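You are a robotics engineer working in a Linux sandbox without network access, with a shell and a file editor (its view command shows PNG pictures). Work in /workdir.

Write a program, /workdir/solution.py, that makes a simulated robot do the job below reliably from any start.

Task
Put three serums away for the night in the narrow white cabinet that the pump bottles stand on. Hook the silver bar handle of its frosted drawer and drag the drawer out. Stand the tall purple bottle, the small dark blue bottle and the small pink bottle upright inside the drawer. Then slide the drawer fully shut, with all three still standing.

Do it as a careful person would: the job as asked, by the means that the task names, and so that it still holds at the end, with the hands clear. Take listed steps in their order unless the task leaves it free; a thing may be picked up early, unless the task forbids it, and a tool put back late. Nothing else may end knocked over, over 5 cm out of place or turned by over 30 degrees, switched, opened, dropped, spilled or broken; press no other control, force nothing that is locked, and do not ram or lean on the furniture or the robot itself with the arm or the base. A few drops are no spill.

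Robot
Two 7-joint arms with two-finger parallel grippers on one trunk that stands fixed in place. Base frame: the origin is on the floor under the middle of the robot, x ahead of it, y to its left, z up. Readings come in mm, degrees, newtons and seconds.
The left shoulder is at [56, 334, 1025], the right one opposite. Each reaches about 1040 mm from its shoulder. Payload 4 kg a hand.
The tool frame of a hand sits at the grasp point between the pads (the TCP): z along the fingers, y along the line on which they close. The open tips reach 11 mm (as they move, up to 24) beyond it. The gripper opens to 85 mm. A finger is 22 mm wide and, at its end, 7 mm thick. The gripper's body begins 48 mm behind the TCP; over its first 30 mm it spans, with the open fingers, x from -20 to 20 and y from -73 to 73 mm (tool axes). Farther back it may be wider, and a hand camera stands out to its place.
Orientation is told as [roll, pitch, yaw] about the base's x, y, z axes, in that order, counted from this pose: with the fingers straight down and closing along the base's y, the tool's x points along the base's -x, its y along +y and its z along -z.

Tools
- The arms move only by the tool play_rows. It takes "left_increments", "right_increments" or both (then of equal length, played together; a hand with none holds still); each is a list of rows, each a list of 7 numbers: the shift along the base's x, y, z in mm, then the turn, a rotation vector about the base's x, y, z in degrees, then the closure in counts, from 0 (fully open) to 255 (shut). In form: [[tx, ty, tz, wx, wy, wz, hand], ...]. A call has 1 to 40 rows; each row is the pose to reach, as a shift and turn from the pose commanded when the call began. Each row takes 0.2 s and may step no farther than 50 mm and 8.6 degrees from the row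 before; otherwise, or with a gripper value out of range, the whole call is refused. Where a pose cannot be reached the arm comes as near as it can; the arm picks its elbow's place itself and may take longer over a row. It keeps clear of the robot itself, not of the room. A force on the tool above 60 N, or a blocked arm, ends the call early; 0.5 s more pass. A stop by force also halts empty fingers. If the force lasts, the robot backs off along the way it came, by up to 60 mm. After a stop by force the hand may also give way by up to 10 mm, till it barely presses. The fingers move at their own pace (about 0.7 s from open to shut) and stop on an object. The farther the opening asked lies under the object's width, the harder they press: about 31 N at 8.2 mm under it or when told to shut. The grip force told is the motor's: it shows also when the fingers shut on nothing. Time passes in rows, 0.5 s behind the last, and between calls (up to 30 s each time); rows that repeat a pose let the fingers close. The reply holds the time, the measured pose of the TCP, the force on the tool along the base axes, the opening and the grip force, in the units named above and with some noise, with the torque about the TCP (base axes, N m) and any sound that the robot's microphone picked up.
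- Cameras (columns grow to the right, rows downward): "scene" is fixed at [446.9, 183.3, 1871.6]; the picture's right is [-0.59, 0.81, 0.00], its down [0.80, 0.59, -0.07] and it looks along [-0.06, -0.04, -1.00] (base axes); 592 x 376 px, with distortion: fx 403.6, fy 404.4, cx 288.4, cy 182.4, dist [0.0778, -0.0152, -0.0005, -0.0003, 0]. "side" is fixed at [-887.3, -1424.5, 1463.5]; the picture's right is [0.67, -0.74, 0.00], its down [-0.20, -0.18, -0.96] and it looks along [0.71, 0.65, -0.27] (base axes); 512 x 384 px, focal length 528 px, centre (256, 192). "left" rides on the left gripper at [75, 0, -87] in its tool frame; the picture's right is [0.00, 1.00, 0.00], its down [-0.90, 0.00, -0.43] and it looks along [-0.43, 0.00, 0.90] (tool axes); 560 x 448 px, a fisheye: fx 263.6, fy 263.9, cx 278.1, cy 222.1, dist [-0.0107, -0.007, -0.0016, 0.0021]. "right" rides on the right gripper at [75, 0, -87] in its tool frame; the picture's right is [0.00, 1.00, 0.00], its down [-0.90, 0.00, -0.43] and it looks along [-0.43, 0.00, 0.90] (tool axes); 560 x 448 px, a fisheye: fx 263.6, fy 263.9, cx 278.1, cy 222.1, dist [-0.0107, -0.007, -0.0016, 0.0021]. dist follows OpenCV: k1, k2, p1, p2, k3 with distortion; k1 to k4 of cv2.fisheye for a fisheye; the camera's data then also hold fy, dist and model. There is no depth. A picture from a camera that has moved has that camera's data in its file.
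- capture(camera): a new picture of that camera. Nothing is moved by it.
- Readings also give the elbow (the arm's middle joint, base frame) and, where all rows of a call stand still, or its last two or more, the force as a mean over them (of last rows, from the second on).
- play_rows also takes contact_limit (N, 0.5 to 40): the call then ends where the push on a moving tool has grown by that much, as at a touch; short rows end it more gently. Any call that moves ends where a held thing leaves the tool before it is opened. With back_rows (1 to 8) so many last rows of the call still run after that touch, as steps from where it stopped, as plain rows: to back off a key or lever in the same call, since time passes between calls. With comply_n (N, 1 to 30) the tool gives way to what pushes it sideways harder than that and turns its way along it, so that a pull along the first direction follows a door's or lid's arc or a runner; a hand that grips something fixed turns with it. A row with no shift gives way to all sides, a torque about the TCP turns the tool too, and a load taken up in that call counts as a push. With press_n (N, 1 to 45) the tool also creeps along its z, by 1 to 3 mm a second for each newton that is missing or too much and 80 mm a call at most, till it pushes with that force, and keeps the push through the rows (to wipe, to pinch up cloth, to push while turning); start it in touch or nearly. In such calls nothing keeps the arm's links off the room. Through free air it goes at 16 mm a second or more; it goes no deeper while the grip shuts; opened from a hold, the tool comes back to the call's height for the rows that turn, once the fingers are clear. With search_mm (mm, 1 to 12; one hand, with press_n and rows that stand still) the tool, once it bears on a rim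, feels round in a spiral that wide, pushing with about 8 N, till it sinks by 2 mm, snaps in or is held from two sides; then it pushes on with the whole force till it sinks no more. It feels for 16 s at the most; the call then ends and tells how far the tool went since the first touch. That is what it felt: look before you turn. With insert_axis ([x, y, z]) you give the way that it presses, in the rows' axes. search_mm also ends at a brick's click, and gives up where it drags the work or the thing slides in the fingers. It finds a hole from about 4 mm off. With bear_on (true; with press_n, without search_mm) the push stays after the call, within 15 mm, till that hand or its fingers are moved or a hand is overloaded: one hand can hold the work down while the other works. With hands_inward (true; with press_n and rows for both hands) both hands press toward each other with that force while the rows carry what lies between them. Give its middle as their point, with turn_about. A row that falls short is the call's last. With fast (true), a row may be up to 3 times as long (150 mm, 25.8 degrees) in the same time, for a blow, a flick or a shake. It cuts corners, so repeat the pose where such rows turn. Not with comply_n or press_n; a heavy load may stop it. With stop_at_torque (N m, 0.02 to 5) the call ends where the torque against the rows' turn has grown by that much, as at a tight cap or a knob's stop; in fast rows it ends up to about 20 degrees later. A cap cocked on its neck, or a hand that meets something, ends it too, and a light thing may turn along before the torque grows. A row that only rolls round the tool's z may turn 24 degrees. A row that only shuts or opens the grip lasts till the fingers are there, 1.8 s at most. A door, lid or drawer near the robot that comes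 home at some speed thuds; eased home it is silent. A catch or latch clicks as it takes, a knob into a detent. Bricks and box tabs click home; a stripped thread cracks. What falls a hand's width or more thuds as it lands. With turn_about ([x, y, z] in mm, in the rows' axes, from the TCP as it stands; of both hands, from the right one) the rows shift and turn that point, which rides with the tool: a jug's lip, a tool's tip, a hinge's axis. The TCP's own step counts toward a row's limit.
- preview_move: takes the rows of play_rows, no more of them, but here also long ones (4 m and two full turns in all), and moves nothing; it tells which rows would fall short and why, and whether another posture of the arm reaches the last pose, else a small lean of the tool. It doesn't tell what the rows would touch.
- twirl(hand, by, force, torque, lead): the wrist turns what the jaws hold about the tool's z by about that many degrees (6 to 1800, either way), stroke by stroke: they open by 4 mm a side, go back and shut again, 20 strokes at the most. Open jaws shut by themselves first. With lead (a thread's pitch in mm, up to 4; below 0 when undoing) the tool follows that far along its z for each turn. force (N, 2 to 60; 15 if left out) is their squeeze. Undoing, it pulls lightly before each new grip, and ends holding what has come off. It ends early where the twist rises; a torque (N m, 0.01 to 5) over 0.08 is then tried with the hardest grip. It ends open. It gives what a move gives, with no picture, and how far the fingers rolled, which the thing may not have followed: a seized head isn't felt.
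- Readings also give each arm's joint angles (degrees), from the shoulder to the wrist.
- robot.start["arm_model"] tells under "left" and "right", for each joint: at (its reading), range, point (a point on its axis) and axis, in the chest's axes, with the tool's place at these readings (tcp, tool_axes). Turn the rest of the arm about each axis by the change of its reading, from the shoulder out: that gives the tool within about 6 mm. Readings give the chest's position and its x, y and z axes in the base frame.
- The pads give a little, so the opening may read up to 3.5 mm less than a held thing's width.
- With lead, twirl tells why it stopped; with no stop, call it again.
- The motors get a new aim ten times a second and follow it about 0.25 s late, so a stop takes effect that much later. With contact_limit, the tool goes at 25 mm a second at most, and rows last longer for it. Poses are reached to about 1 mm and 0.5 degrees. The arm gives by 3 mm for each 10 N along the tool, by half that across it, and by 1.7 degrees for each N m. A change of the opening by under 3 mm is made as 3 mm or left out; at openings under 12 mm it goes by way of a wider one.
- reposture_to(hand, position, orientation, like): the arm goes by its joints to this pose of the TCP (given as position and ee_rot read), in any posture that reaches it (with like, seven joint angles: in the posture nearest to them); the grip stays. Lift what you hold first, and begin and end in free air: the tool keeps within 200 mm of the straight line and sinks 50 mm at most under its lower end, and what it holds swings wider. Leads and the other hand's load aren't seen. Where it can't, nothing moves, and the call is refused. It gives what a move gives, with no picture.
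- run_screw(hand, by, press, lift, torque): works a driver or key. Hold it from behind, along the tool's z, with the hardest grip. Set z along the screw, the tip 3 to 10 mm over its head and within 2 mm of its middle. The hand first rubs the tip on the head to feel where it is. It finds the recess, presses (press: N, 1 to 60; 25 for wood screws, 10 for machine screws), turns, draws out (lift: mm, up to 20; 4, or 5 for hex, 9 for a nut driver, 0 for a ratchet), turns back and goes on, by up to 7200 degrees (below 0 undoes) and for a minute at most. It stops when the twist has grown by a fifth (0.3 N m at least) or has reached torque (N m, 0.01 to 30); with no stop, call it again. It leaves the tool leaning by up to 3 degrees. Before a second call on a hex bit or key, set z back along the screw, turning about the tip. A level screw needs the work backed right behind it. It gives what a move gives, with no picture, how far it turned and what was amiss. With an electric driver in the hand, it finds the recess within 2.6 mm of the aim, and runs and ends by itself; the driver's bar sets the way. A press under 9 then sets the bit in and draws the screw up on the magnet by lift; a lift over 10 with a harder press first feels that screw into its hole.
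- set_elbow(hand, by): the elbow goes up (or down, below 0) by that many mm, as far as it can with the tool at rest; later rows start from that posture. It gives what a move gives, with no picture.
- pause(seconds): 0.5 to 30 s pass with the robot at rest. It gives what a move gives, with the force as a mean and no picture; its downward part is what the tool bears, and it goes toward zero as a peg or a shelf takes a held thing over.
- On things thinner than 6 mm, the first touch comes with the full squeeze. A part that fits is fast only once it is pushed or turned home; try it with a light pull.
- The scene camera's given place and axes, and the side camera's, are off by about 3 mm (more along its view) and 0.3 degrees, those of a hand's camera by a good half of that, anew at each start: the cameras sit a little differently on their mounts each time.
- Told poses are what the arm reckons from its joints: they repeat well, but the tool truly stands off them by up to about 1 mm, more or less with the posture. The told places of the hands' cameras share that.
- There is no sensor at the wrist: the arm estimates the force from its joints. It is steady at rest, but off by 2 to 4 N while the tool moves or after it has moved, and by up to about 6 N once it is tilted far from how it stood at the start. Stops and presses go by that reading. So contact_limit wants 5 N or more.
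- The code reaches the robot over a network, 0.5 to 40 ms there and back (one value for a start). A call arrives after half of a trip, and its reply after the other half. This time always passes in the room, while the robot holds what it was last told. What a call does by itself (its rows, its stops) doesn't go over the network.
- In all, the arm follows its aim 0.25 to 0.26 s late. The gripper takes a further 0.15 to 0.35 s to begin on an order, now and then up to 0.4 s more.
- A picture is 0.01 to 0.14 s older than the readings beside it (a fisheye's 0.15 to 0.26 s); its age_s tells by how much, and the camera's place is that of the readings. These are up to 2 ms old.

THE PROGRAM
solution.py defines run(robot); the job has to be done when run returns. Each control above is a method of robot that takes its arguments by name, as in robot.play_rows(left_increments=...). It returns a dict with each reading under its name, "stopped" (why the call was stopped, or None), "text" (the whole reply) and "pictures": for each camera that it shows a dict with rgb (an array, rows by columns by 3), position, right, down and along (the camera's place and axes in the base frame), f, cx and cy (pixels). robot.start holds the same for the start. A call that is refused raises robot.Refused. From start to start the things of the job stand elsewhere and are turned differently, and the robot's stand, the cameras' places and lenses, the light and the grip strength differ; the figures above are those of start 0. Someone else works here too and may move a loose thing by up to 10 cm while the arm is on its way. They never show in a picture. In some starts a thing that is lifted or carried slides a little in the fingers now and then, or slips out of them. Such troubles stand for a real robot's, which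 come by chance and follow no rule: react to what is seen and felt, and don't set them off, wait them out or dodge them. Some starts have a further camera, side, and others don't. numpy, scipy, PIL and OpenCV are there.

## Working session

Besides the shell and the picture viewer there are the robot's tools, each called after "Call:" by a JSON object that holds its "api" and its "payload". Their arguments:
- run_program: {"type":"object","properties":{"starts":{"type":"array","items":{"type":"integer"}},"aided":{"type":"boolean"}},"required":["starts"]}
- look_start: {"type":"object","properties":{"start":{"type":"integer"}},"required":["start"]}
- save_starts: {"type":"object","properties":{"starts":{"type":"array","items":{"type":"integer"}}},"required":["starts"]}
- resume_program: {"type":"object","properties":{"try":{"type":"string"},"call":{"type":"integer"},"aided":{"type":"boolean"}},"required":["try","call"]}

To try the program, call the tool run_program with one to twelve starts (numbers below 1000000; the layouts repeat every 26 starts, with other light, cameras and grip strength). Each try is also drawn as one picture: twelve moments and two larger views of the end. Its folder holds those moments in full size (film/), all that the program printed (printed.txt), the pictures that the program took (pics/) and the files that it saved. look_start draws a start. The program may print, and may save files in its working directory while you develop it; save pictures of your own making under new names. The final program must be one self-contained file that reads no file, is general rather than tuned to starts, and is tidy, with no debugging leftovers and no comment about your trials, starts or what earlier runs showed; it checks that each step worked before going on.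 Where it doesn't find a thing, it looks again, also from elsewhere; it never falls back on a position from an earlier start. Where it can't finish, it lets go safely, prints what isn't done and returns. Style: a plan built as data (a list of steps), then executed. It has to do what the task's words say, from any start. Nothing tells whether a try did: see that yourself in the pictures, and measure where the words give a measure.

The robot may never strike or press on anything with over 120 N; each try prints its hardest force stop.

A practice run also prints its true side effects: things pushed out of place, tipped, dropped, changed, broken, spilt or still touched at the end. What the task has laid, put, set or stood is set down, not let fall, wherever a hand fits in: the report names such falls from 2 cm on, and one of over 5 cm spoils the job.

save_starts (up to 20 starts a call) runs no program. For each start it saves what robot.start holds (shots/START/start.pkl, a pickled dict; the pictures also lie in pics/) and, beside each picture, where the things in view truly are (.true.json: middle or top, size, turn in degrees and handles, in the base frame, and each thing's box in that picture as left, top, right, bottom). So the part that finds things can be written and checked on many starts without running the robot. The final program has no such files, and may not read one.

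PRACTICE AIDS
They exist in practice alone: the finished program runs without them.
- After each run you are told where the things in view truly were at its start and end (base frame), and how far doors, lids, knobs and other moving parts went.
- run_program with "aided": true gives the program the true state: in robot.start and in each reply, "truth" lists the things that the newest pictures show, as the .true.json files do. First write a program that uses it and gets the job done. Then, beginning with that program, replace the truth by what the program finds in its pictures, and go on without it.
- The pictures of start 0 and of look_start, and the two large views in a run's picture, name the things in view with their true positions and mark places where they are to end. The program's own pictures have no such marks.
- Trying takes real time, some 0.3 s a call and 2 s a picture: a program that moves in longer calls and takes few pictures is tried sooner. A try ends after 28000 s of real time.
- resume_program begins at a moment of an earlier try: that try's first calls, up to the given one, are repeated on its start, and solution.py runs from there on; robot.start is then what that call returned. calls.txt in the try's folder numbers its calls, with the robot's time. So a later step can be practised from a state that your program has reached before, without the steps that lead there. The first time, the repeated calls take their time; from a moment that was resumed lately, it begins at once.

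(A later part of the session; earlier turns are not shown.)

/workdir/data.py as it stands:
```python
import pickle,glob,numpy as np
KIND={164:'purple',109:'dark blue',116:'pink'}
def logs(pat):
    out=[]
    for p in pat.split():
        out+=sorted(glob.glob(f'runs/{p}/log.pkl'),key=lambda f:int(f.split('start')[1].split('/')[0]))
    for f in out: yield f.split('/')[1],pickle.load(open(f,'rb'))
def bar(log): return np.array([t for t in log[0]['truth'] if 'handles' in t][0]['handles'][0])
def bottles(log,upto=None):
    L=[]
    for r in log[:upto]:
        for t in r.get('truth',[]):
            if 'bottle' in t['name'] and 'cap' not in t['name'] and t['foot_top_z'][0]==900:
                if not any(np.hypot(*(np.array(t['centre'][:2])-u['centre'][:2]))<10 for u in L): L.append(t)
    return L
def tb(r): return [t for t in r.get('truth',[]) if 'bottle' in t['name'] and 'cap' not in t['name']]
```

View /tmp/m5217.png

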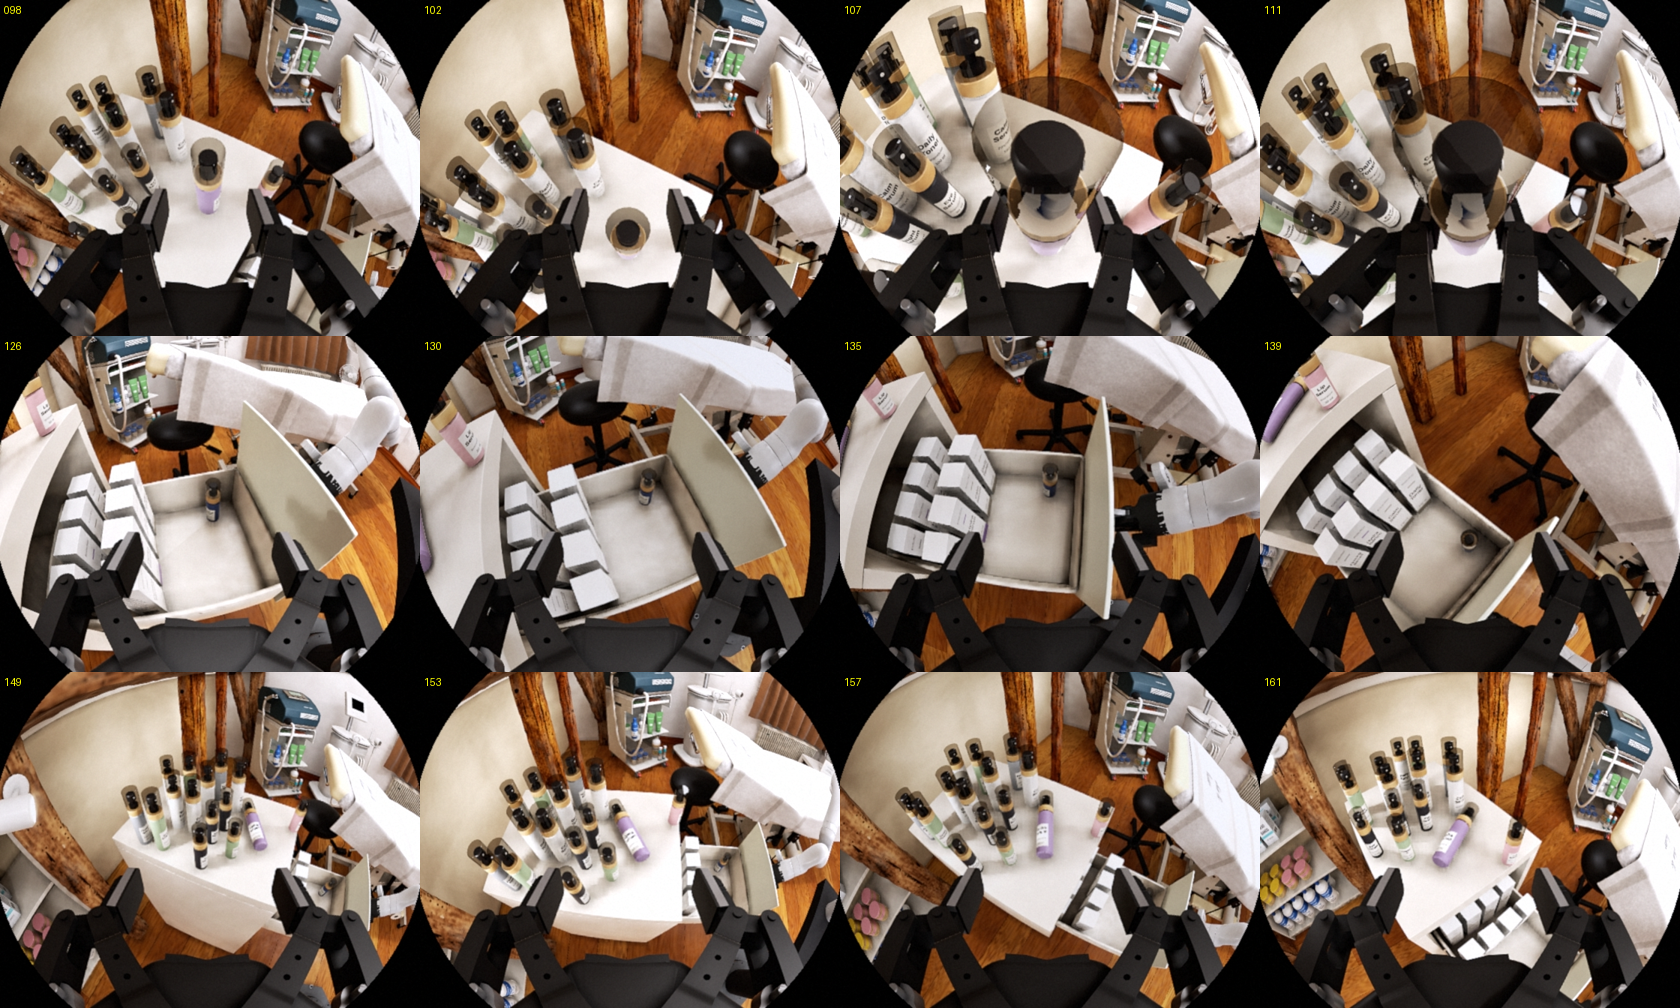

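```bash
cd /workdir; cat src/10_geom.py src/20_space.py src/40_view.py
```

```text
"""Put the purple, the dark blue and the pink serum upright into the cabinet's drawer.

Lengths are in mm and angles in degrees. Places are told in the cabinet's frame unless
said otherwise: its origin is on the floor under the middle of the shut drawer's bar,
x points into the cabinet, y to the left and z up.
"""
from collections import namedtuple
from contextlib import suppress
from itertools import product

import cv2
import numpy as np
from scipy import ndimage
from scipy.optimize import least_squares
from scipy.spatial.distance import cdist
from scipy.spatial.transform import Rotation

UP = np.array([0.0, 0.0, 1.0])

# The furniture's build, as boxes of (x range, y range, z range).
TOP_Z, CARTONS_Z, FLOOR_Z = 900.0, 783.0, 603.0
BAR_Z, BAR_WIDTH, TRAVEL = 655.0, 12.0, 330.0
CABINET = ((12, 498), (-178, 178), (0, TOP_Z))
DRAWER = (
    ((-6, 26), (-131, 131), (649, 661)),      # bar
    ((25, 33), (-143, 143), (590, 856)),      # frosted front
    ((33, 47), (-135, 135), (590, 702)),      # the tray's front wall
    ((40, 400), (127, 135), (590, 702)),      # left wall
    ((40, 400), (-135, -127), (590, 702)),    # right wall
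    ((239, 400), (-118, 118), (590, CARTONS_Z)),  # cartons in the back
    ((40, 400), (-127, 127), (590, FLOOR_Z)),  # floor
)
# Places in the drawer, as seen when it is shut, in the order in which they are filled.
SLOTS = ((102, -85), (170, -55), (104, -22), (140, 40), (105, 95))


class Build(namedtuple("Build", "radius height")):
    """A pump bottle's size. Its gold collar runs from the shoulder to the neck."""

    neck = property(lambda self: 0.725 * self.height)
    shoulder = property(lambda self: self.neck - 17)
    pump = property(lambda self: 0.94 * self.height)
    opening = property(lambda self: 2 * self.radius + 16)   # of the fingers that come to it


SMALL, MEDIUM, TALL = Build(15.0, 116), Build(15.0, 132), Build(18.5, 175)
SERUMS = {"purple": TALL, "dark blue": SMALL, "pink": SMALL}
# Colours beside the cabinet's white, as the mean and spread of log red/green, blue/green and brightness.
COLOURS = {
    "purple": ((0.16, 0.23, -0.45), (0.055, 0.085, 0.50)),
    "dark blue": ((-0.13, 0.35, -0.95), (0.09, 0.14, 0.50)),
    "pink": ((0.19, 0.01, -0.25), (0.065, 0.042, 0.40)),
    "gold": ((0.19, -0.35, -0.40), (0.07, 0.09, 0.40)),
}
Pose = namedtuple("Pose", "position axes")


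class Swing(Pose):
    """A pose in free air that the arm is to reach by its joints, in an easy posture."""


class Trouble(Exception):
    """A step could not be done."""


# ---------------------------------------------------------------- geometry

def unit(vector):
    return vector / np.linalg.norm(vector, axis=-1, keepdims=True)


def turn(vector):
    """The matrix of a rotation vector."""
    return Rotation.from_rotvec(vector, degrees=True).as_matrix()


def turn_between(start, end):
    return Rotation.from_matrix(end @ start.T).as_rotvec(degrees=True)


def aim(yaw, pitch):
    """Tool axes that point along yaw and down by pitch, with the camera on top."""
    return turn(UP * yaw) @ turn([0, pitch, 0]) @ np.array([[0, 0, 1], [0, -1, 0], [1, 0, 0]])


def pose_at(x, y, z, yaw, pitch):
    return Pose(np.array([x, y, z], float), aim(yaw, pitch))


def shifted(pose, shift):
    return Pose(pose.position + shift, pose.axes)


def at_level(pose, z):
    return Pose(np.r_[pose.position[:2], z], pose.axes)


def raised(pose, z):
    """The pose at a level of z or more."""
    return at_level(pose, max(pose.position[2], z))


def blend(start, end, share):
    spin = turn(share * turn_between(start.axes, end.axes))
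    return Pose(start.position + share * (end.position - start.position), spin @ start.axes)


def steps_between(start, end, step, angle):
    return int(np.ceil(max(np.linalg.norm(end.position - start.position) / step,
                           np.linalg.norm(turn_between(start.axes, end.axes)) / angle, 1)))


class Frame:
    """A level frame that stands at (x, y) of the base frame, turned by yaw."""

    def __init__(self, x=0.0, y=0.0, yaw=0.0):
        self.place = np.array([x, y, yaw], float)
        self.origin = np.array([x, y, 0.0])
        self.axes = turn(UP * yaw)

    def to_base(self, points):
        return self.origin + np.asarray(points, float) @ self.axes.T

    def from_base(self, points):
        return (np.asarray(points, float) - self.origin) @ self.axes

    def pose_from_base(self, pose):
        return Pose(self.from_base(pose.position), self.axes.T @ pose.axes)


class Bottle:
    """A bottle, by the middle of its foot and its axis; both may be arrays of many guesses.

    Its name is None if it is not one of the three serums.
    """

    def __init__(self, name, build, foot, axis=UP):
        self.name, self.build, self.foot, self.axis = name, build, np.array(foot, float), axis

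    def at(self, foot, axis=UP):
        return Bottle(self.name, self.build, foot, axis)

    def stands_on(self, level):
        return self.axis[2] > 0.999 and abs(self.foot[2] - level) < 1

    @property
    def in_drawer(self):
        return self.foot[2] < TOP_Z - 50

    @property
    def collar(self):
        return self.foot + (self.build.neck - 7) * self.axis

    @property
    def axes(self):
        """The least turn that tips an upright bottle to this one."""
        hinge = np.cross(UP, self.axis)
        sine = np.linalg.norm(hinge) + 1e-12
        return turn(np.degrees(np.arctan2(sine, self.axis[2])) * hinge / sine)


# ---------------------------------------------------------------- clearance

def box_points(*ranges, step=9):
    lines = [np.linspace(low, high, int(np.ceil((high - low) / step)) + 1) for low, high in ranges]
    points = np.stack(np.meshgrid(*lines, indexing="ij"), -1)
    skin = np.ones(points.shape[:3], bool)
    skin[1:-1, 1:-1, 1:-1] = False
    return points[skin]


def tube_points(heights, radii):
    angles = np.radians(np.arange(0, 360, 15))
    return np.vstack([np.c_[r * np.cos(angles), r * np.sin(angles), np.full(len(angles), z)]
                      for z, r in np.broadcast(heights, radii)])


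def hand_points(opening):
    """Points on the skin of the gripper, its cameras and the wrist, in the tool frame."""
    half = opening / 2
    finger = [box_points((-11, 11), (half, half + 8), (0, 22)),
              box_points((-11, 11), (half, half + 14), (-18, 0))]
    for back in range(20, 95, 8):
        outer = np.interp(back, [20, 25, 78, 95], [half + 22, half + 27, max(65, half + 31), 60])
        finger.append(box_points((-19, 19), (half + 4 if back < 48 else 0, outer), (-back, -back)))
    finger = np.vstack(finger)
    backs = np.arange(95, 360, 12)
    return np.vstack([finger, finger * [1, -1, 1],
                      tube_points(-backs, np.interp(backs, [240, 300], [38, 48])),
                      box_points((-54, -33), (-17, 17), (-122, -85)),
                      box_points((38, 98), (-14, 14), (-118, -85)),
                      box_points((36, 80), (-45, 45), (-164, -143))])


def held_points(bottle, grasp):
    """Points on the skin of a bottle, with room for it to sag, in the frame of the tool that holds it."""
    skin = tube_points(np.linspace(-20, bottle.build.height, 14), bottle.build.radius)
    return (bottle.foot + skin @ bottle.axes.T - grasp.position) @ grasp.axes


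def bottle_gap(points, bottles):
    """The least distance between points and bottles."""
    if not bottles:
        return np.inf
    feet, axes, builds = (np.array([getattr(bottle, part) for bottle in bottles])
                          for part in ("foot", "axis", "build"))
    radii, heights = builds.T
    along = points @ axes.T - (feet * axes).sum(-1)
    aside = np.sqrt(np.maximum(cdist(points, feet, "sqeuclidean") - along ** 2, 0)) - radii
    beyond = np.maximum(-along, along - heights)
    return np.hypot(np.maximum(aside, 0), np.maximum(beyond, 0)).min()


class Space:
    """The cabinet with its drawer slid out, and bottles, as things to keep clear of."""

    def __init__(self, slide, bottles):
        self.slide, self.bottles = slide, bottles
        self.boxes = np.array((CABINET,) + DRAWER, float)
        self.boxes[1:, 0] -= slide

    def gap(self, points, pose, floors=True):
        """The least distance of tool points at a pose; without floors, only to walls and bottles."""
        points = pose.position + points @ pose.axes.T
        boxes = self.boxes if floors else self.boxes[1:-1]
        out = np.maximum(np.maximum(boxes[..., 0] - points[:, None], points[:, None] - boxes[..., 1]), 0)
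        return min(np.sqrt((out ** 2).sum(-1).min()), bottle_gap(points, self.bottles))

    def gap_along(self, points, poses, floors=True):
        gaps = []
        for start, end in zip(poses, poses[1:]):
            count = steps_between(start, end, 15, 5)
            gaps += [self.gap(points, blend(start, end, k / count), floors) for k in range(count + 1)]
        return min(gaps)


# ---------------------------------------------------------------- pictures

class View:
    """A picture with its camera, in the base frame; clear masks what is not worth looking at."""

    def __init__(self, picture):
        self.rgb = np.asarray(picture["rgb"], np.float32)
        self.position = np.array(picture["position"], float)
        self.axes = np.array([picture["right"], picture["down"], picture["along"]], float)
        self.focal = np.array([picture["f"], picture.get("fy", picture["f"])])
        self.centre = np.array([picture["cx"], picture["cy"]])
        self.lens = np.r_[picture.get("dist", []), np.zeros(5)]
        self.fisheye = picture.get("model") == "fisheye"
        self.pale = ndimage.gaussian_filter(self.rgb.min(-1), 0.6)
        self.clear = np.ones(self.pale.shape, np.float32)

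    def project(self, points):
        x, y, z = np.moveaxis((points - self.position) @ self.axes.T, -1, 0)
        k = self.lens
        if self.fisheye:
            radius = np.hypot(x, y) + 1e-9
            angle = np.arctan2(radius, z)
            scale = angle * np.polyval([k[3], k[2], k[1], k[0], 1], np.minimum(angle ** 2, 2)) / radius
            flat = np.stack([x * scale, y * scale], -1)
        else:
            x, y = x / np.maximum(z, 1), y / np.maximum(z, 1)
            square = np.minimum(x * x + y * y, 2)
            scale = np.polyval([k[4], k[1], k[0], 1], square)
            flat = np.stack([x * scale + 2 * k[2] * x * y + k[3] * (square + 2 * x * x),
                             y * scale + 2 * k[3] * x * y + k[2] * (square + 2 * y * y)], -1)
        return self.centre + self.focal * flat

    def mask_hand(self, pose, opening):
        """Leave out the rim of a hand camera's lens and the gripper in front of it."""
        rows, columns = np.indices(self.clear.shape)
        self.clear[np.hypot(columns - self.centre[0], rows - self.centre[1]) > 1.04 * self.focal[0]] = 0
        half = opening / 2
        tip = box_points((-11, 11), (half - 0.5, half + 10), (-20, 24 - 0.13 * opening))
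        link = np.vstack([box_points((-19, 19), (half + 3, half + 27), (-25, -18)),
                          box_points((-19, 19), (14, 70), (-80, -70))])
        palm = box_points((-30, 30), (-75, 75), (-110, -76))
        for part in (tip, tip * [1, -1, 1], link, link * [1, -1, 1], palm):
            outline = cv2.convexHull(self.project(pose.position + part @ pose.axes.T).astype(np.int32))
            cv2.fillConvexPoly(self.clear, outline, 0)

    def mount_error(self, pose):
        """How far a hand camera sits from its told place, by the holes in the fully open fingers."""
        holes = np.array([(19.5, side * y, z) for y, z in ((29.5, -58.1), (23.9, -64.5)) for side in (-1, 1)])
        level = np.log(self.rgb.mean(-1) + 8)
        dents = np.minimum(ndimage.gaussian_filter(level, 5) - ndimage.gaussian_filter(level, 2.5), 0.9)
        errors = np.stack(np.meshgrid(*[np.arange(-7, 7.1, 0.35)] * 3), -1).reshape(-1, 1, 3)
        depths = np.clip(sample(dents, self.project(pose.position + (holes - errors) @ pose.axes.T)), 0, None)
        fits = np.prod(depths, -1) ** 0.25
        return errors[fits.argmax(), 0] if fits.max() > 0.12 else np.zeros(3)


def sample(image, pixels):
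    """The image's values at pixels; zero outside."""
    flat = pixels.reshape(-1, 2).astype(np.float32)
    grid = np.resize(flat, (len(flat) // 1000 + 1, 1000, 2))
    values = cv2.remap(image, grid, None, cv2.INTER_LINEAR)
    return values.reshape(grid.size // 2, -1)[:len(flat)].reshape(pixels.shape[:-1] + image.shape[2:])
```

```bash
cd /workdir; cat src/30_hand.py src/42_cabinet.py; cat build.sh; cat src/dev_wrap.py src/ex_drop.py; ls
```

```text
# ---------------------------------------------------------------- arms

class Hand:
    """One arm, moved by poses that are told in a frame."""

    FINGERS_DOWN = np.diag([-1.0, 1.0, -1.0])
    EASY_POSTURE = [-40, 35, -55, 110, -20, -40, -20]
    WRIST_BACK, REACH = 309.5, 718.0

    def __init__(self, robot, side):
        self.robot, self.side, self.frame = robot, side, Frame()
        chest = np.array(robot.start["chest position"])
        joint = robot.start["arm_model"][side]["point"][1]
        self.base_shoulder = chest + np.array(joint) @ np.array(robot.start["chest axes"])
        self.reply, self.mount_error = robot.start, None
        self.closure = self.closure_for(self.opening)

    def read(self, name):
        return np.array(self.reply[f"{self.side}_{name}"], float)

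    @property
    def base_pose(self):
        spin = Rotation.from_euler("xyz", self.read("ee_rot"), degrees=True).as_matrix()
        return Pose(self.read("position"), spin @ self.FINGERS_DOWN)

    @property
    def pose(self):
        return self.frame.pose_from_base(self.base_pose)

    @property
    def opening(self):
        return float(self.read("gripper_width"))

    @property
    def shoulder(self):
        return self.frame.from_base(self.base_shoulder)

    @staticmethod
    def closure_for(opening):
        return int(round(np.interp(opening, [0, 23.4, 34.8, 58.8, 85], [255, 185, 150, 80, 0])))

    def stretch(self, pose):
        """The distance from the shoulder to the wrist at a pose."""
        return np.linalg.norm(pose.position - self.WRIST_BACK * pose.axes[:, 2] - self.shoulder)

    def reaches(self, *poses):
        return all(330 < self.stretch(pose) < self.REACH for pose in poses)

    def rows(self, poses):
        here, axes = self.pose, self.frame.axes
        return {f"{self.side}_increments": [
            [*(axes @ (pose.position - here.position)).tolist(),
             *(axes @ turn_between(here.axes, pose.axes)).tolist(), self.closure] for pose in poses]}

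    def can_follow(self, poses):
        if max(self.stretch(pose) for pose in poses) > self.REACH + 4:
            return False
        try:
            reply = self.robot.preview_move(**self.rows(poses))
        except self.robot.Refused:
            return False
        return "would fall short" not in reply["text"]

    def move(self, goal, speed=170, **options):
        """Go straight to goal, easing in and out; tell whether nothing stopped the hand."""
        if isinstance(goal, Swing):
            return self.swing(goal)
        start = self.pose
        count = steps_between(start, goal, speed / 5, min(speed / 20, 7.5))
        if "contact_limit" in options:
            pace = np.ones(count)
        else:
            pace = np.convolve(np.ones(count), np.ones(3))
        poses = [blend(start, goal, share) for share in np.cumsum(pace) / pace.sum()] + [goal]
        for first in range(0, len(poses), 40):
            part = poses[first:first + 40]
            self.reply = self.robot.play_rows(**self.rows(part), **options)
            if self.reply["stopped"]:
                return False
        return True

    def swing(self, goal):
        """Go to goal by the joints, or straight if they find no way; tell whether nothing stopped the hand."""
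        spin = Rotation.from_matrix(self.frame.axes @ goal.axes @ self.FINGERS_DOWN)
        order = dict(hand=self.side, position=self.frame.to_base(goal.position).tolist(),
                     orientation=spin.as_euler("xyz", degrees=True).tolist())
        for posture in ({"like": self.EASY_POSTURE}, {}):
            with suppress(self.robot.Refused):
                self.reply = self.robot.reposture_to(**order, **posture)
                return not self.reply["stopped"]
        if not self.can_follow([goal]):
            raise Trouble(f"the {self.side} arm finds no way to turn its hand")
        return self.move(Pose(*goal), 110)

    def gets_to(self, pose, speed=170):
        """Move through free air to a pose; tell whether the arm reached it."""
        for _ in range(2):
            if not self.move(pose, speed):
                raise Trouble(f"the {self.side} hand was {self.reply['stopped']}")
            if steps_between(self.pose, pose, 2.5, 2) == 1:
                return True
        return steps_between(self.pose, pose, 8, 4) == 1

    def go(self, *poses, speed=170):
        if not all(self.gets_to(pose, speed) for pose in poses):
            raise Trouble(f"the {self.side} hand did not get to its place")

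    def rest_at(self, pose):
        """Swing to a pose, and again if the shoulder ends bent backward, where its first joint has little room."""
        for _ in range(3):
            self.go(Swing(*pose))
            if self.read("joint angles")[1] > 0:
                return

    def grip(self, opening):
        self.closure = self.closure_for(opening)
        self.reply = self.robot.play_rows(**self.rows([self.pose] * 3))

    def look(self):
        """A picture by the hand's camera; the first one has to be taken with the fingers fully open."""
        self.reply = self.robot.pause(seconds=0.5)
        view = View(self.robot.capture(camera=self.side)["pictures"][self.side])
        if self.mount_error is None:
            self.mount_error = view.mount_error(self.base_pose)
        view.position += self.base_pose.axes @ self.mount_error
        view.mask_hand(self.base_pose, self.opening)
        return view


# ---------------------------------------------------------------- finding the cabinet

def locate_top(views):
    """Rough frames for the cabinet, from white oblongs that all views share at its top's level."""
    step, near, half = 5, CABINET[0][0], CABINET[1][1]
    across, along = np.mgrid[-130:131, -130:131] * step
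    middle = np.array([800.0, 100.0, 0.0])
    oblong = np.zeros((2 * half // step + 13, 60), np.float32)
    oblong[6:-6, 6:] = 1
    inner = cv2.erode(oblong, np.ones((3, 3))) - cv2.erode(oblong, np.ones((15, 15)))
    outer = 1 - cv2.dilate(oblong, np.ones((3, 3)))
    pattern = inner / inner.sum() - outer / outer.sum()
    grid = middle + np.stack([along, across, np.full(along.shape, TOP_Z)], -1)
    white = np.full(along.shape, np.inf)
    for view in views:
        pixels = view.project(grid)
        seen = sample(view.clear, pixels) > 0.99
        pale = sample(view.pale, pixels) / np.percentile(view.pale, 95)
        white = np.where(seen, np.minimum(white, pale), white)
    white = np.clip(np.nan_to_num(white, posinf=0.5), 0.25, 0.7).astype(np.float32)
    frames = []
    for yaw in range(-45, 91, 3):
        turned = np.stack([along, across], -1) @ turn(UP * yaw)[:2, :2].T / step + 130
        match = cv2.matchTemplate(sample(white, turned), pattern, cv2.TM_CCORR)
        row, column = np.unravel_index(match.argmax(), match.shape)
        corner = [(column + 5.5 - 130) * step - near, (row + len(oblong) / 2 - 130.5) * step, 0]
        frames.append(Frame(*(middle + turn(UP * yaw) @ corner)[:2], yaw))
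    return frames


def outline_points(view, frame):
    """Points on those edges of the cabinet that bound it in a view, with steps along and off them."""
    box, eye = np.array(CABINET, float), frame.from_base(view.position)
    box[2, 0] = 400
    found = []
    for axis, first, second in ((0, 1, 2), (1, 0, 2), (2, 0, 1)):
        for i, j in np.ndindex(2, 2):
            facing = [(eye[k] - box[k, side]) * (2 * side - 1) > 0 for k, side in ((first, i), (second, j))]
            if facing[0] != facing[1] and (second != 2 or j == 1):
                points = np.zeros((30, 3, 3))
                points[..., axis] = np.linspace(box[axis, 0] + 10, box[axis, 1] - 10, 30)[:, None]
                points[..., first], points[..., second] = box[first, i], box[second, j]
                points[:, 1, axis] += 1
                points[:, 2, [first, second]] += 2 * i - 1, 2 * j - 1
                found.append(points)
    return np.vstack(found)


def find_edges(view, frame, reach):
    """Outline points of the cabinet with the pixels and normals of the edges seen near them."""
    points = outline_points(view, frame)
    pixels, ahead, outside = np.moveaxis(view.project(frame.to_base(points)), 1, 0)
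    normals = unit(ahead - pixels)[:, ::-1] * [1, -1]
    normals *= np.sign(((outside - pixels) * normals).sum(-1, keepdims=True))
    offsets = np.arange(-reach - 1, reach + 1.1, 0.25)
    lines = pixels[:, None] + offsets[:, None] * normals[:, None]
    pale = sample(view.pale, lines) / np.percentile(view.pale, 95)
    fall = pale[:, :-8] - pale[:, 8:]
    good = (fall.max(1) > 0.15) & (sample(view.clear, lines).min(1) > 0.99)
    edges = pixels + offsets[4:-4][fall.argmax(1), None] * normals
    return points[good, 0], edges[good], normals[good]


def fit_cabinet(views, frame):
    """The frame that lays the cabinet's outline on its edges, and how many edge points agree."""
    def misses(place, edges):
        return np.concatenate([((view.project(Frame(*place).to_base(points)) - pixels) * normals).sum(-1)
                               for view, (points, pixels, normals) in zip(views, edges)] + [np.zeros(3)])

    for reach in (10, 5, 3):
        edges = [find_edges(view, frame, reach) for view in views]
        fit = least_squares(misses, frame.place, args=(edges,), loss="cauchy", f_scale=reach / 3)
        frame = Frame(*fit.x)
    return frame, int((np.abs(fit.fun) < 2).sum())
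cat src/[0-9]*.py > solution.py
if [ "$1" = dev ]; then cat src/dev_wrap.py $2 >> solution.py; fi
python -c "import ast;ast.parse(open('solution.py').read())"; wc -l solution.py


# ================= development wrapper (not part of the final program)
import pickle, time, traceback
np.set_printoptions(precision=1, suppress=True, linewidth=200)
LOG, OUT, CTX = [], [], ['']
def note(*a):
    OUT.append(' '.join(str(x) for x in a))
def trace(cls, name, show=None, loud=False):
    f = getattr(cls, name)
    def g(self, *a, **k):
        t = time.process_time(); CTX.append(name + ''.join(' ' + str(getattr(x, 'bottle', x).name) for x in a if isinstance(x, (Bottle, Move))))
        try: r = f(self, *a, **k)
        finally: c = CTX.pop()
        m = show(self, a, r) if show else ''
        if m is not None:
            note(c, m, '[%.1fs]' % (time.process_time() - t))
            if loud: print(OUT[-1][:200])
        return r
    setattr(cls, name, g)
_look = Hand.look
def look(self):
    v = _look(self)
    LOG.append(dict(LAST[0], tag=[c for c in CTX if c != 'tour'][-1], base=tuple(self.base_pose), opening=self.opening, q=self.read('joint angles'), frame=self.frame.place, mount=self.mount_error))
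    return v
Hand.look = look
LAST = [None]
class Proxy:
    def __init__(self, r): self.r = r
    def __getattr__(self, n):
        f = getattr(self.r, n)
        if n == 'capture':
            def g(**k):
                LAST[0] = f(**k); return LAST[0]
            return g
        if n in ('play_rows', 'reposture_to'):
            def g(**k):
                r = f(**k)
                if r['stopped']: note('   stop', CTX[-1], r['stopped'][:110])
                if 'sound' in r['text'].lower(): note('   sound', CTX[-1], [l for l in r['text'].split('\n') if 'sound' in l.lower()][0][:150])
                return r
            return g
        return f
def mv(j, a, m):
    if m is None: return 'NONE'
    z = m.grasp.axes[:, 2]; b = m.bottle
    return f"{b.name} {b.foot} {b.axis if b.axis[2] < 1 else ''} gap {m.gap:.0f} h {(m.grasp.position - b.foot) @ b.axis:.0f} yaw {np.degrees(np.arctan2(z[1], z[0])):.0f} pitch {-np.degrees(np.arcsin(z[2])):.0f} away {m.carry[1].position - m.grasp.position} place {m.place.position + [j.slide, 0, 0]} p{-np.degrees(np.arcsin(m.place.axes[2, 2])):.0f}"
q = lambda j: j.left.read('joint angles').round().astype(int).tolist()
trace(Job, 'choose', mv)
trace(Job, 'come_to_standing', lambda j, a, r: f"{bool(r)} q{q(j)}")
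trace(Job, 'come_to_fallen', lambda j, a, r: f"{bool(r)} q{q(j)}", True)
trace(Hand, 'swing', lambda h, a, r: str(h.read('joint angles').round().astype(int).tolist()) if CTX[-1].startswith(('carry', 'come_to_fallen')) else None)
trace(Job, 'take', lambda j, a, r: f"{r} w{j.left.opening}")
trace(Job, 'carry', lambda j, a, r: f"{r} q{q(j)}")
trace(Job, 'set_down', lambda j, a, r: f"{j.left.pose.position - a[0].position}")
trace(Job, 'tour', lambda j, a, r: f"{len(r)} of {len(a[0])}" if len(r) != len(a[0]) else None)
trace(Job, 'look_in_drawer', lambda j, a, r: f"{sorted(j.stowed())}")
trace(Job, 'sight_neighbours', lambda j, a, r: None if r else r)
trace(Job, 'look_on_top', None, True)
trace(Job, 'recover', None, True)
trace(Job, 'update_top', lambda j, a, r: f"{len(a[0])} views {len(j.bottles)} bottles unseen {j.unseen()} frame {j.frame.place}")
trace(Job, 'drag_to', lambda j, a, r: f"{j.slide:.1f} w{j.right.opening}")
trace(Sight, 'sag', lambda j, a, r: r)
_find_near, _locate, _whole = find_near, locate, whole_fit
def find_near(b, s):
    r = _find_near(b, s)
    if (b.name and b.name in CTX[-1]) or b.in_drawer or (r[1] < THERE and (b.foot[0] < 220 or CTX[-1] != 'update_top')): note('   near', b.name or b.foot, r[0] - b.foot, '%.2f' % r[1])
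    return r
def locate(n, s, *a):
    CTX.append('locate'); r = _locate(n, s, *a); CTX.pop()
    note('   locate', n, r[0].foot, 'tilt %.0f F %.2f' % (np.degrees(np.arccos(r[0].axis[2])), r[1])); return r
def whole_fit(b, s):
    r = _whole(b, s)
    if CTX[-1] != 'locate': note('   known', b.name, '%.2f' % r.max())
    return r
_run = run
def run(robot):
    LOG.append(dict(robot.start, tag='start'))
    try: _run(Proxy(robot))
    except Exception: note(traceback.format_exc()); print(traceback.format_exc()[-600:])
    finally:
        pickle.dump(LOG, open('log.pkl', 'wb')); open('out.txt', 'w').write('\n'.join(OUT) + '\n')

# ---- one emulated slip per run
_carry = Job.carry
def carry(self, move):
    hand = self.left
    if not hasattr(self, 'rng'):
        self.rng = np.random.default_rng(int(abs(self.robot.start['left_position'][0]) * 1000 + abs(self.robot.start['pictures']['scene']['position'][0]) * 77)); self.k = self.rng.integers(3); self.n = 0
    self.n += 1
    if self.n != self.k + 1: return _carry(self, move)
    way = [*move.carry, shifted(move.place, 60 * UP)]
    poses = []
    for a, b in zip(way, way[1:]):
        n = steps_between(a, b, 22, 5.5); poses += [blend(a, b, (i + 1) / n) for i in range(n)]
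    i = int(self.rng.random() ** DROP_POWER * (len(poses) - 1))
    poses = poses[:i + 3][-40:]
    rows = hand.rows(poses); hand.closure = hand.closure_for(2 * move.bottle.build.radius + 6)
    for row in rows['left_increments'][max(len(poses) - 3, 0):]: row[6] = hand.closure
    hand.reply = self.robot.play_rows(**rows)
    print('drop', move.bottle.name, (carried(move, hand.pose).foot + [self.slide, 0, 0]).round()); note('DROP')
    self.held = None
    return self.recover(move, [shifted(hand.pose, 40 * UP)])
Job.carry = carry
DROP_POWER = 1.5
base.py
build.sh
cam.py
data.py
ed.py
ex.py
final_v1.py
final_v2.py
kin.py
mkex.sh
mont.py
off.py
pics
plan0.py
runs
shots
show.py
solution.py
src
start0
summ.py
t_any.py
t_any2.py
t_cab.py
t_cab2.py
t_cal.py
t_cal2.py
t_chk.py
t_col.py
t_feas.py
t_fit.py
t_hand.py
t_loc.py
t_loc2.py
t_maps.py
t_mask.py
t_mv.py
t_nb.py
t_ov.py
t_plan2.py
t_prof.py
t_rect.py
t_resc.py
t_resc2.py
t_rim.py
t_slot.py
t_stand.py
t_still.py
t_sur.py
t_tone.py
t_top.py
t_top5.py
tmp
wire.py
```

```bash
cd /workdir; cat off.py t_loc2.py t_any2.py; ls runs/*/log.pkl | wc -l; grep -l "locate" runs/*/out.txt | wc -l; grep -h "locate" runs/*/out.txt | awk '{print}' | head -150
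```

```text
import os,time,pickle,glob
exec(''.join(open(f'src/{f}').read() for f in sorted(os.listdir('src')) if f[0].isdigit() and f<'60'))
import data
from data import bar,bottles,tb,KIND,logs; from mont import mont
np.set_printoptions(precision=2, suppress=True, linewidth=200)
def mk(r,cam=None):
    cam=cam or list(r['pictures'])[0];v=View(r['pictures'][cam])
    if cam in('left','right'):
        b=Pose(*r['base']);v.position+=b.axes@r['mount'];v.mask_hand(b,r['opening'])
    return v
def tagged(log,*tags): return [r for r in log if r['tag'].split(' ')[0] in tags or r['tag'] in tags]
def slide_of(r): return [t for t in r['truth'] if 'handles' in t][0]['now']
def stowed(rs,f):
    out={}
    for r in rs:
        for t in tb(r):
            if t['foot_top_z'][0]<700: out[KIND[round(t['size'][2])]]=f.from_base(np.r_[t['centre'][:2],603])
    return out
def groups(log,tag):
    out=[];prev=None
    for r in log:
        if r['tag']==tag:
            if prev!=tag: out.append([])
            out[-1].append(r)
        prev=r['tag']
    return out
from off import *
import off,sys
from multiprocessing import Pool
def wf(bottle, sights):
    shown = np.array([[sight.shows(bottle)] for sight in sights])
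    parts = [[fit(bottle) for fit in (sight.collar_fit, sight.body_fit, sight.pump_fit, sight.outline_fit, sight.rim_fit)] for sight in sights]
    collar, body, pump, outline, rim = np.maximum((shown * parts).sum(0), 0) / np.maximum(shown.sum(0), 3)
    return np.cbrt((collar + 0.005) * (body + 0.005) * (pump + 0.1)) * (1 + outline + W*rim)
W=float(os.environ.get('W',0))
if W: off.whole_fit=wf
def one(d):
    log=pickle.load(open(d+'/log.pkl','rb')); out=[]
    for g in groups(log,'look_in_drawer')[1:4]:
        g=g[:3]; f=Frame(*g[0]['frame']); sl=321
        floor=grid_of(np.arange(62,225,6),np.arange(-112,113,6),[FLOOR_Z])-[sl,0,0]
        S=[Sight(mk(r),f,floor) for r in g]
        T={KIND.get(round(t['size'][2])):t for r in g for t in r['truth'] if t['name']=='serum bottle' and t['centre'][2]<850}
        up={n:Bottle(n,SERUMS[n],f.from_base(np.r_[t['centre'][:2],603])) for n,t in T.items() if n and t['tilt']<3}
        surfaces=[(np.add(xs,-sl),(-125,125),z) for xs,z in (((50,260),FLOOR_Z),((220,340),CARTONS_Z))]
        for n in SERUMS:
            b,fit=locate(n,S,surfaces,list(up.values()))
            tilt=np.degrees(np.arccos(min(b.axis[2],1)))
            t=T.get(n); err=t and np.linalg.norm(b.foot+b.axis*t['size'][2]/2-f.from_base(t['centre']))
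            out.append((d[5:],n,t and t['tilt'],tilt,err,fit))
    return out
if __name__=='__main__':
    R=sum(Pool(2).map(one,sorted(glob.glob(sys.argv[1]))),[])
    A=[r for r in R if r[2] is None]; U=[r for r in R if r[2] is not None and r[2]<3]; Fl=[r for r in R if r[2] is not None and r[2]>=3]
    print('absent',len(A),np.sort([r[5] for r in A])[-6:])
    print('upright',len(U),np.sort([r[5] for r in U])[:8],'wrong',[(r[0],r[1],round(r[3]),round(r[4]),round(r[5],2)) for r in U if r[3]>1 or r[4]>8])
    print('fallen',[(round(r[2]),round(r[3]),round(r[4]),round(float(r[5]),2)) for r in Fl])
import t_any
from t_any import *
cases=[]
for name,log in logs('019*'):
    g=groups(log,'drawer_tour')[-1]
    f=Frame(*g[0]['frame']);sl=slide_of(g[0])
    floor=grid_of(np.arange(62,225,6)-sl,np.arange(-112,113,6),[FLOOR_Z])
    T={KIND[round(t['size'][2])]:t for r in g for t in tb(r) if t['foot_top_z'][0]<850}
    cases.append((name,f,sl,floor,[mk(r) for r in g],T))
W=Sight.white
def run(label,shade,sc,views=(0,1,2,3)):
    Sight.white=lambda s,p:W(s,p)*shade
    t_any.score=sc;E=[];TE=[];FF=[];TL=[]
    for name,f,sl,floor,V,T in cases:
        S=[Sight(V[i],f,floor) for i in views]
        for n,t in T.items():
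            foot,ax,F,p=search(S,n,[((50-sl,260-sl),(-125,125),603,12000),((220-sl,340-sl),(-125,125),783,5000)],np.random.default_rng(0))
            E.append(np.linalg.norm(foot+ax*t['size'][2]/2-f.from_base(t['centre'])));e=np.degrees(np.arccos(ax[2]))-t['tilt'];FF.append(F)
            (TE if t['tilt']==0 else TL).append(e)
    print(label,'pos mean %.1f max %.1f'%(np.mean(E),max(E)),'upright tilt mean %.1f max %.1f'%(np.mean(TE),max(TE)),'others',np.round(TL).astype(int),'F min %.2f'%min(FF),flush=True)
base=t_any.score
def parts2(s,name,feet,axes):
    b=SERUMS[name];r=b.radius
    sh=lambda c,h,rim: sample(s.maps[c],spots(s,feet,axes,h,rim)).mean(-1)
    collar=sh('gold',[b.neck-14,b.neck-3],arc(r))-(sh('gold',[b.neck-7],flanks(r+4))+sh('gold',[b.shoulder-3],arc(r,30,3)))/2
    hs=np.linspace(4,b.shoulder-4,7)
    body=sh(name,hs,arc(r))-sh(name,hs,flanks(r+4))
    pump=sh('black',[b.neck+4,b.pump-9,b.pump-1],flanks(0.35*r))
    hs=np.linspace(5,b.height-3,8)
    L=lambda h,rim: sample(s.light,spots(s,feet,axes,h,rim))
    edge=np.clip(4*(L(hs,flanks(r+2))-L(hs,flanks(r-2))),-1,1).mean(-1)
    end=np.clip(4*(L([0],arc(r+2.5,70,7))-L([2],arc(r-1,70,7))),-1,1).mean(-1)
    return np.stack([collar,body,pump,edge,end],-1)
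def mk_sc(we,wn):
    def sc(S,name,feet,axes):
        p=np.maximum(np.mean([parts2(s,name,feet,axes) for s in S],0),0)
        return ((p[:,0]+0.02)*(p[:,1]+0.01)*(p[:,2]+0.15))**(1/3)*(1+we*p[:,3]+wn*p[:,4]),p
    return sc
import sys
k=int(sys.argv[1])
[lambda:run('end.5',1,mk_sc(0,.5)),lambda:run('end1',1,mk_sc(0,1)),lambda:run('edge.5 end.5',1,mk_sc(.5,.5)),lambda:run('edge1 end.5 .85',.85,mk_sc(1,.5))][k]()
144
34
   locate purple [-233.6  -31.3  621.5] tilt 86 F 0.71
   locate purple [-242.5  -28.3  621.5] tilt 86 F 0.71
   locate purple [-218.1  -88.8  603. ] tilt 0 F 0.79
   locate pink [-150.6  -56.8  603. ] tilt 0 F 1.15
   locate purple [-218.4  -87.6  603. ] tilt 0 F 0.79
   locate pink [-149.9  -57.8  603. ] tilt 0 F 1.15
   locate purple [-217.6  -89.1  603. ] tilt 0 F 0.78
   locate dark blue [-274.9 -142.3  611.8] tilt 36 F 0.16
   locate dark blue [137.7  -6.3 915. ] tilt 87 F 0.94
   locate purple [-226.4  -71.7  621.5] tilt 90 F 0.72
   locate dark blue [-217.   -22.4  603. ] tilt 0 F 0.61
   locate purple [-227.1  -74.2  621.5] tilt 90 F 0.68
   locate pink [-180.    51.4  603. ] tilt 0 F 0.66
   locate dark blue [-216.7  -22.7  603. ] tilt 0 F 0.56
   locate purple [-226.9  -74.9  621.5] tilt 90 F 0.71
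   locate pink [-180.4   51.4  603. ] tilt 0 F 0.62
   locate dark blue [-216.9  -22.5  603. ] tilt 0 F 0.54
   locate purple [-227.1  -74.3  621.5] tilt 90 F 0.70
   locate purple [-216.8  -86.4  603. ] tilt 0 F 0.79
   locate purple [-216.5  -88.3  603. ] tilt 0 F 0.77
   locate dark blue [-274.3 -138.   611.8] tilt 36 F 0.16
   locate dark blue [137.8 -14.  915. ] tilt 90 F 0.68
   locate pink [-150.3  -58.2  603. ] tilt 0 F 1.15
   locate purple [-217.3  -88.6  603. ] tilt 0 F 0.72
   locate dark blue [138.2 -14.6 915. ] tilt 90 F 0.79
   locate pink [-150.4  -58.4  603. ] tilt 0 F 1.22
   locate purple [-216.7  -86.8  603. ] tilt 0 F 0.72
   locate purple [-221.8  -75.4  611.4] tilt 27 F 0.77
   locate dark blue [-149.   -54.9  603. ] tilt 0 F 0.80
   locate purple [-217.3  -79.1  611.2] tilt 26 F 0.76
   locate pink [-216.8  -23.3  603. ] tilt 0 F 0.68
   locate dark blue [-148.7  -54.9  603. ] tilt 0 F 0.82
   locate purple [-219.4  -71.4  612.1] tilt 30 F 0.72
   locate pink [-216.8  -22.8  603. ] tilt 0 F 0.67
   locate dark blue [-149.1  -54.7  603. ] tilt 0 F 0.77
   locate purple [-219.3  -71.5  612. ] tilt 29 F 0.72
   locate purple [-245.6  -26.7  621.5] tilt 87 F 0.64
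   locate purple [-217.3  -88.4  603. ] tilt 0 F 0.78
   locate dark blue [-148.8  -60.5  603. ] tilt 0 F 0.90
   locate purple [-217.3  -88.5  603. ] tilt 0 F 0.75
   locate dark blue [-149.2  -60.2  603. ] tilt 0 F 0.86
   locate pink [-216.6  -23.5  603. ] tilt 0 F 0.61
   locate purple [-217.8  -89.7  603. ] tilt 0 F 0.55
   locate purple [-261.8 -108.3  621.5] tilt 88 F 1.01
   locate dark blue [-145.2  -55.4  603. ] tilt 0 F 0.78
   locate purple [-261.9 -109.3  621.5] tilt 87 F 0.68
   locate pink [-210.4  -22.4  603. ] tilt 0 F 0.93
   locate dark blue [-145.6  -55.4  603. ] tilt 0 F 0.76
   locate purple [-262.2 -106.5  621.5] tilt 89 F 0.67
   locate pink [-210.9  -22.1  603. ] tilt 0 F 0.87
   locate dark blue [-145.1  -55.1  603. ] tilt 0 F 0.74
   locate purple [-262.1 -115.6  621.5] tilt 86 F 0.70
   locate purple [-216.3  -82.8  603. ] tilt 0 F 0.73
   locate dark blue [-148.8  -54.6  603. ] tilt 0 F 0.71
   locate purple [-218.2  -84.1  603. ] tilt 0 F 0.69
   locate dark blue [-149.6  -54.3  603. ] tilt 0 F 0.71
   locate purple [-217.   -83.2  603. ] tilt 0 F 0.69
   locate pink [-211.4 -139.4  606.9] tilt 15 F 0.27
   locate pink [ 84.6  95.6 915. ] tilt 90 F 0.41
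   locate pink [ 86.8  94.8 915. ] tilt 90 F 0.36
   locate dark blue [-149.4  -54.   603. ] tilt 0 F 0.70
   locate purple [-217.3  -82.9  603. ] tilt 0 F 0.69
   locate pink [-223.1 -136.6  606.5] tilt 14 F 0.26
   locate purple [-217.8  -85.2  603. ] tilt 0 F 0.57
   locate purple [-222.7 -121.4  608.3] tilt 17 F 0.60
   locate dark blue [-149.3  -54.5  603. ] tilt 0 F 0.79
   locate purple [-225.2 -120.1  608.2] tilt 16 F 0.54
   locate dark blue [-149.5  -53.4  603. ] tilt 0 F 0.77
   locate pink [-216.6  -19.9  603. ] tilt 0 F 0.70
   locate dark blue [-150.   -53.7  603. ] tilt 0 F 0.81
   locate purple [-205.   -54.5  614.3] tilt 38 F 0.72
   locate pink [-217.5  -19.7  603. ] tilt 0 F 0.66
   locate dark blue [-150.6  -54.   603. ] tilt 0 F 0.79
   locate purple [-204.4  -53.4  614.4] tilt 38 F 0.72
   locate pink [-214.7  -11.5  603. ] tilt 0 F 0.67
   locate dark blue [-149.1  -53.8  603. ] tilt 0 F 0.83
   locate pink [-213.8  -11.5  603. ] tilt 0 F 0.92
   locate dark blue [-149.3  -54.2  603. ] tilt 0 F 0.68
   locate pink [-213.6  -12.1  603. ] tilt 0 F 0.40
   locate purple [-178.7   40.4  603. ] tilt 0 F 0.49
   locate purple [-214.   -81.6  603. ] tilt 0 F 0.64
   locate dark blue [-145.2  -53.3  603. ] tilt 0 F 0.77
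   locate purple [-214.3  -82.5  603. ] tilt 0 F 0.55
   locate dark blue [-147.3  -57.3  603. ] tilt 0 F 0.62
   locate purple [-214.2  -84.1  603. ] tilt 0 F 0.58
   locate pink [-180.5    1.2  618. ] tilt 90 F 0.74
   locate dark blue [-149.2  -57.3  603. ] tilt 0 F 0.66
   locate purple [-212.4  -82.9  603. ] tilt 0 F 0.54
   locate pink [-181.1   -0.3  618. ] tilt 90 F 0.73
   locate purple [-218.1  -89.1  603. ] tilt 0 F 0.80
   locate purple [-218.1  -88.9  603. ] tilt 0 F 0.78
   locate dark blue [-151.  -57.  603.] tilt 0 F 0.79
   locate purple [-217.6  -89.5  603. ] tilt 0 F 0.53
   locate dark blue [-152.  -58.  603.] tilt 0 F 0.72
   locate pink [-215.7  -24.9  603. ] tilt 0 F 0.75
   locate pink [-204.1  -74.9  603. ] tilt 0 F 0.75
   locate pink [-204.1  -75.2  603. ] tilt 0 F 0.65
   locate dark blue [-146.   -43.6  603. ] tilt 0 F 0.83
   locate pink [-209.5  -48.4  606.5] tilt 13 F 0.20
   locate dark blue [-145.6  -43.7  603. ] tilt 0 F 0.73
   locate purple [-212.9  -13.2  603. ] tilt 0 F 0.78
   locate pink [244.8 -14.2 910. ] tilt 42 F 0.14
   locate dark blue [-145.8  -44.   603. ] tilt 0 F 0.75
   locate purple [-212.6  -12.8  603. ] tilt 0 F 0.79
   locate pink [-198.6  -80.1  611.5] tilt 34 F 0.24
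   locate purple [-218.4  -83.6  603. ] tilt 0 F 0.76
   locate purple [-219.4  -84.3  603. ] tilt 0 F 0.74
   locate dark blue [-150.9  -54.3  603. ] tilt 0 F 0.72
   locate purple [-219.   -84.7  603. ] tilt 0 F 0.38
   locate dark blue [-150.3  -54.   603. ] tilt 0 F 0.69
   locate pink [-216.8  -33.2  603. ] tilt 0 F 0.66
   locate dark blue [-210.9  -73.2  603. ] tilt 0 F 0.63
   locate dark blue [-210.6  -73.7  603. ] tilt 0 F 0.62
   locate pink [-151.3  -45.7  603. ] tilt 0 F 1.07
   locate dark blue [-217.7 -110.7  610.7] tilt 31 F 0.18
   locate pink [-151.5  -45.2  603. ] tilt 0 F 1.08
   locate purple [-216.6  -12.6  603. ] tilt 0 F 0.76
   locate dark blue [264.   48.9 903.2] tilt 12 F 0.12
   locate pink [-152.2  -45.8  603. ] tilt 0 F 1.14
   locate purple [-217.9  -12.7  603. ] tilt 0 F 0.76
   locate dark blue [-210.1  -85.8  616.4] tilt 63 F 0.14
   locate purple [-218.3  -85.   603. ] tilt 0 F 0.81
   locate purple [-219.2  -84.2  603. ] tilt 0 F 0.77
   locate dark blue [-150.2  -54.8  603. ] tilt 0 F 0.86
   locate purple [-217.9  -84.9  603. ] tilt 0 F 0.57
   locate dark blue [-150.5  -55.4  603. ] tilt 0 F 0.80
   locate pink [-215.9  -20.9  603. ] tilt 0 F 0.68
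   locate purple [-217.3  -86.3  603. ] tilt 0 F 0.73
   locate purple [-216.4  -85.   603. ] tilt 0 F 0.68
   locate dark blue [-151.1  -56.8  603. ] tilt 0 F 0.69
   locate purple [-224.1 -117.8  608. ] tilt 16 F 0.54
   locate dark blue [-152.6  -56.5  603. ] tilt 0 F 0.68
   locate pink [-216.   -23.5  603. ] tilt 0 F 0.62
   locate dark blue [-152.5  -56.6  603. ] tilt 0 F 0.60
   locate pink [-215.7   -7.8  605.4] tilt 9 F 0.40
   locate purple [-182.    71.7  621.5] tilt 90 F 0.90
   locate dark blue [-150.8  -57.3  603. ] tilt 0 F 0.61
   locate pink [-217.2  -24.3  603. ] tilt 0 F 0.45
   locate purple [-177.8   38.9  603. ] tilt 0 F 0.29
   locate purple [435.5 -97.  909.8] tilt 32 F 0.14
   locate dark blue [-150.6  -57.5  603. ] tilt 0 F 0.65
   locate pink [-217.8  -24.1  603. ] tilt 0 F 0.47
   locate purple [-181.7   39.3  603. ] tilt 0 F 0.29
   locate purple [-215.9  -86.8  603. ] tilt 0 F 0.75
   locate purple [-216.   -86.8  603. ] tilt 0 F 0.72
   locate dark blue [-149.1  -57.2  603. ] tilt 0 F 0.67
   locate purple [-224.5 -123.4  608.5] tilt 17 F 0.50
   locate dark blue [-149.3  -57.8  603. ] tilt 0 F 0.67
   locate pink [-214.2  -23.8  603. ] tilt 0 F 0.60
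   locate purple [-218.   -86.7  603. ] tilt 0 F 0.70
```

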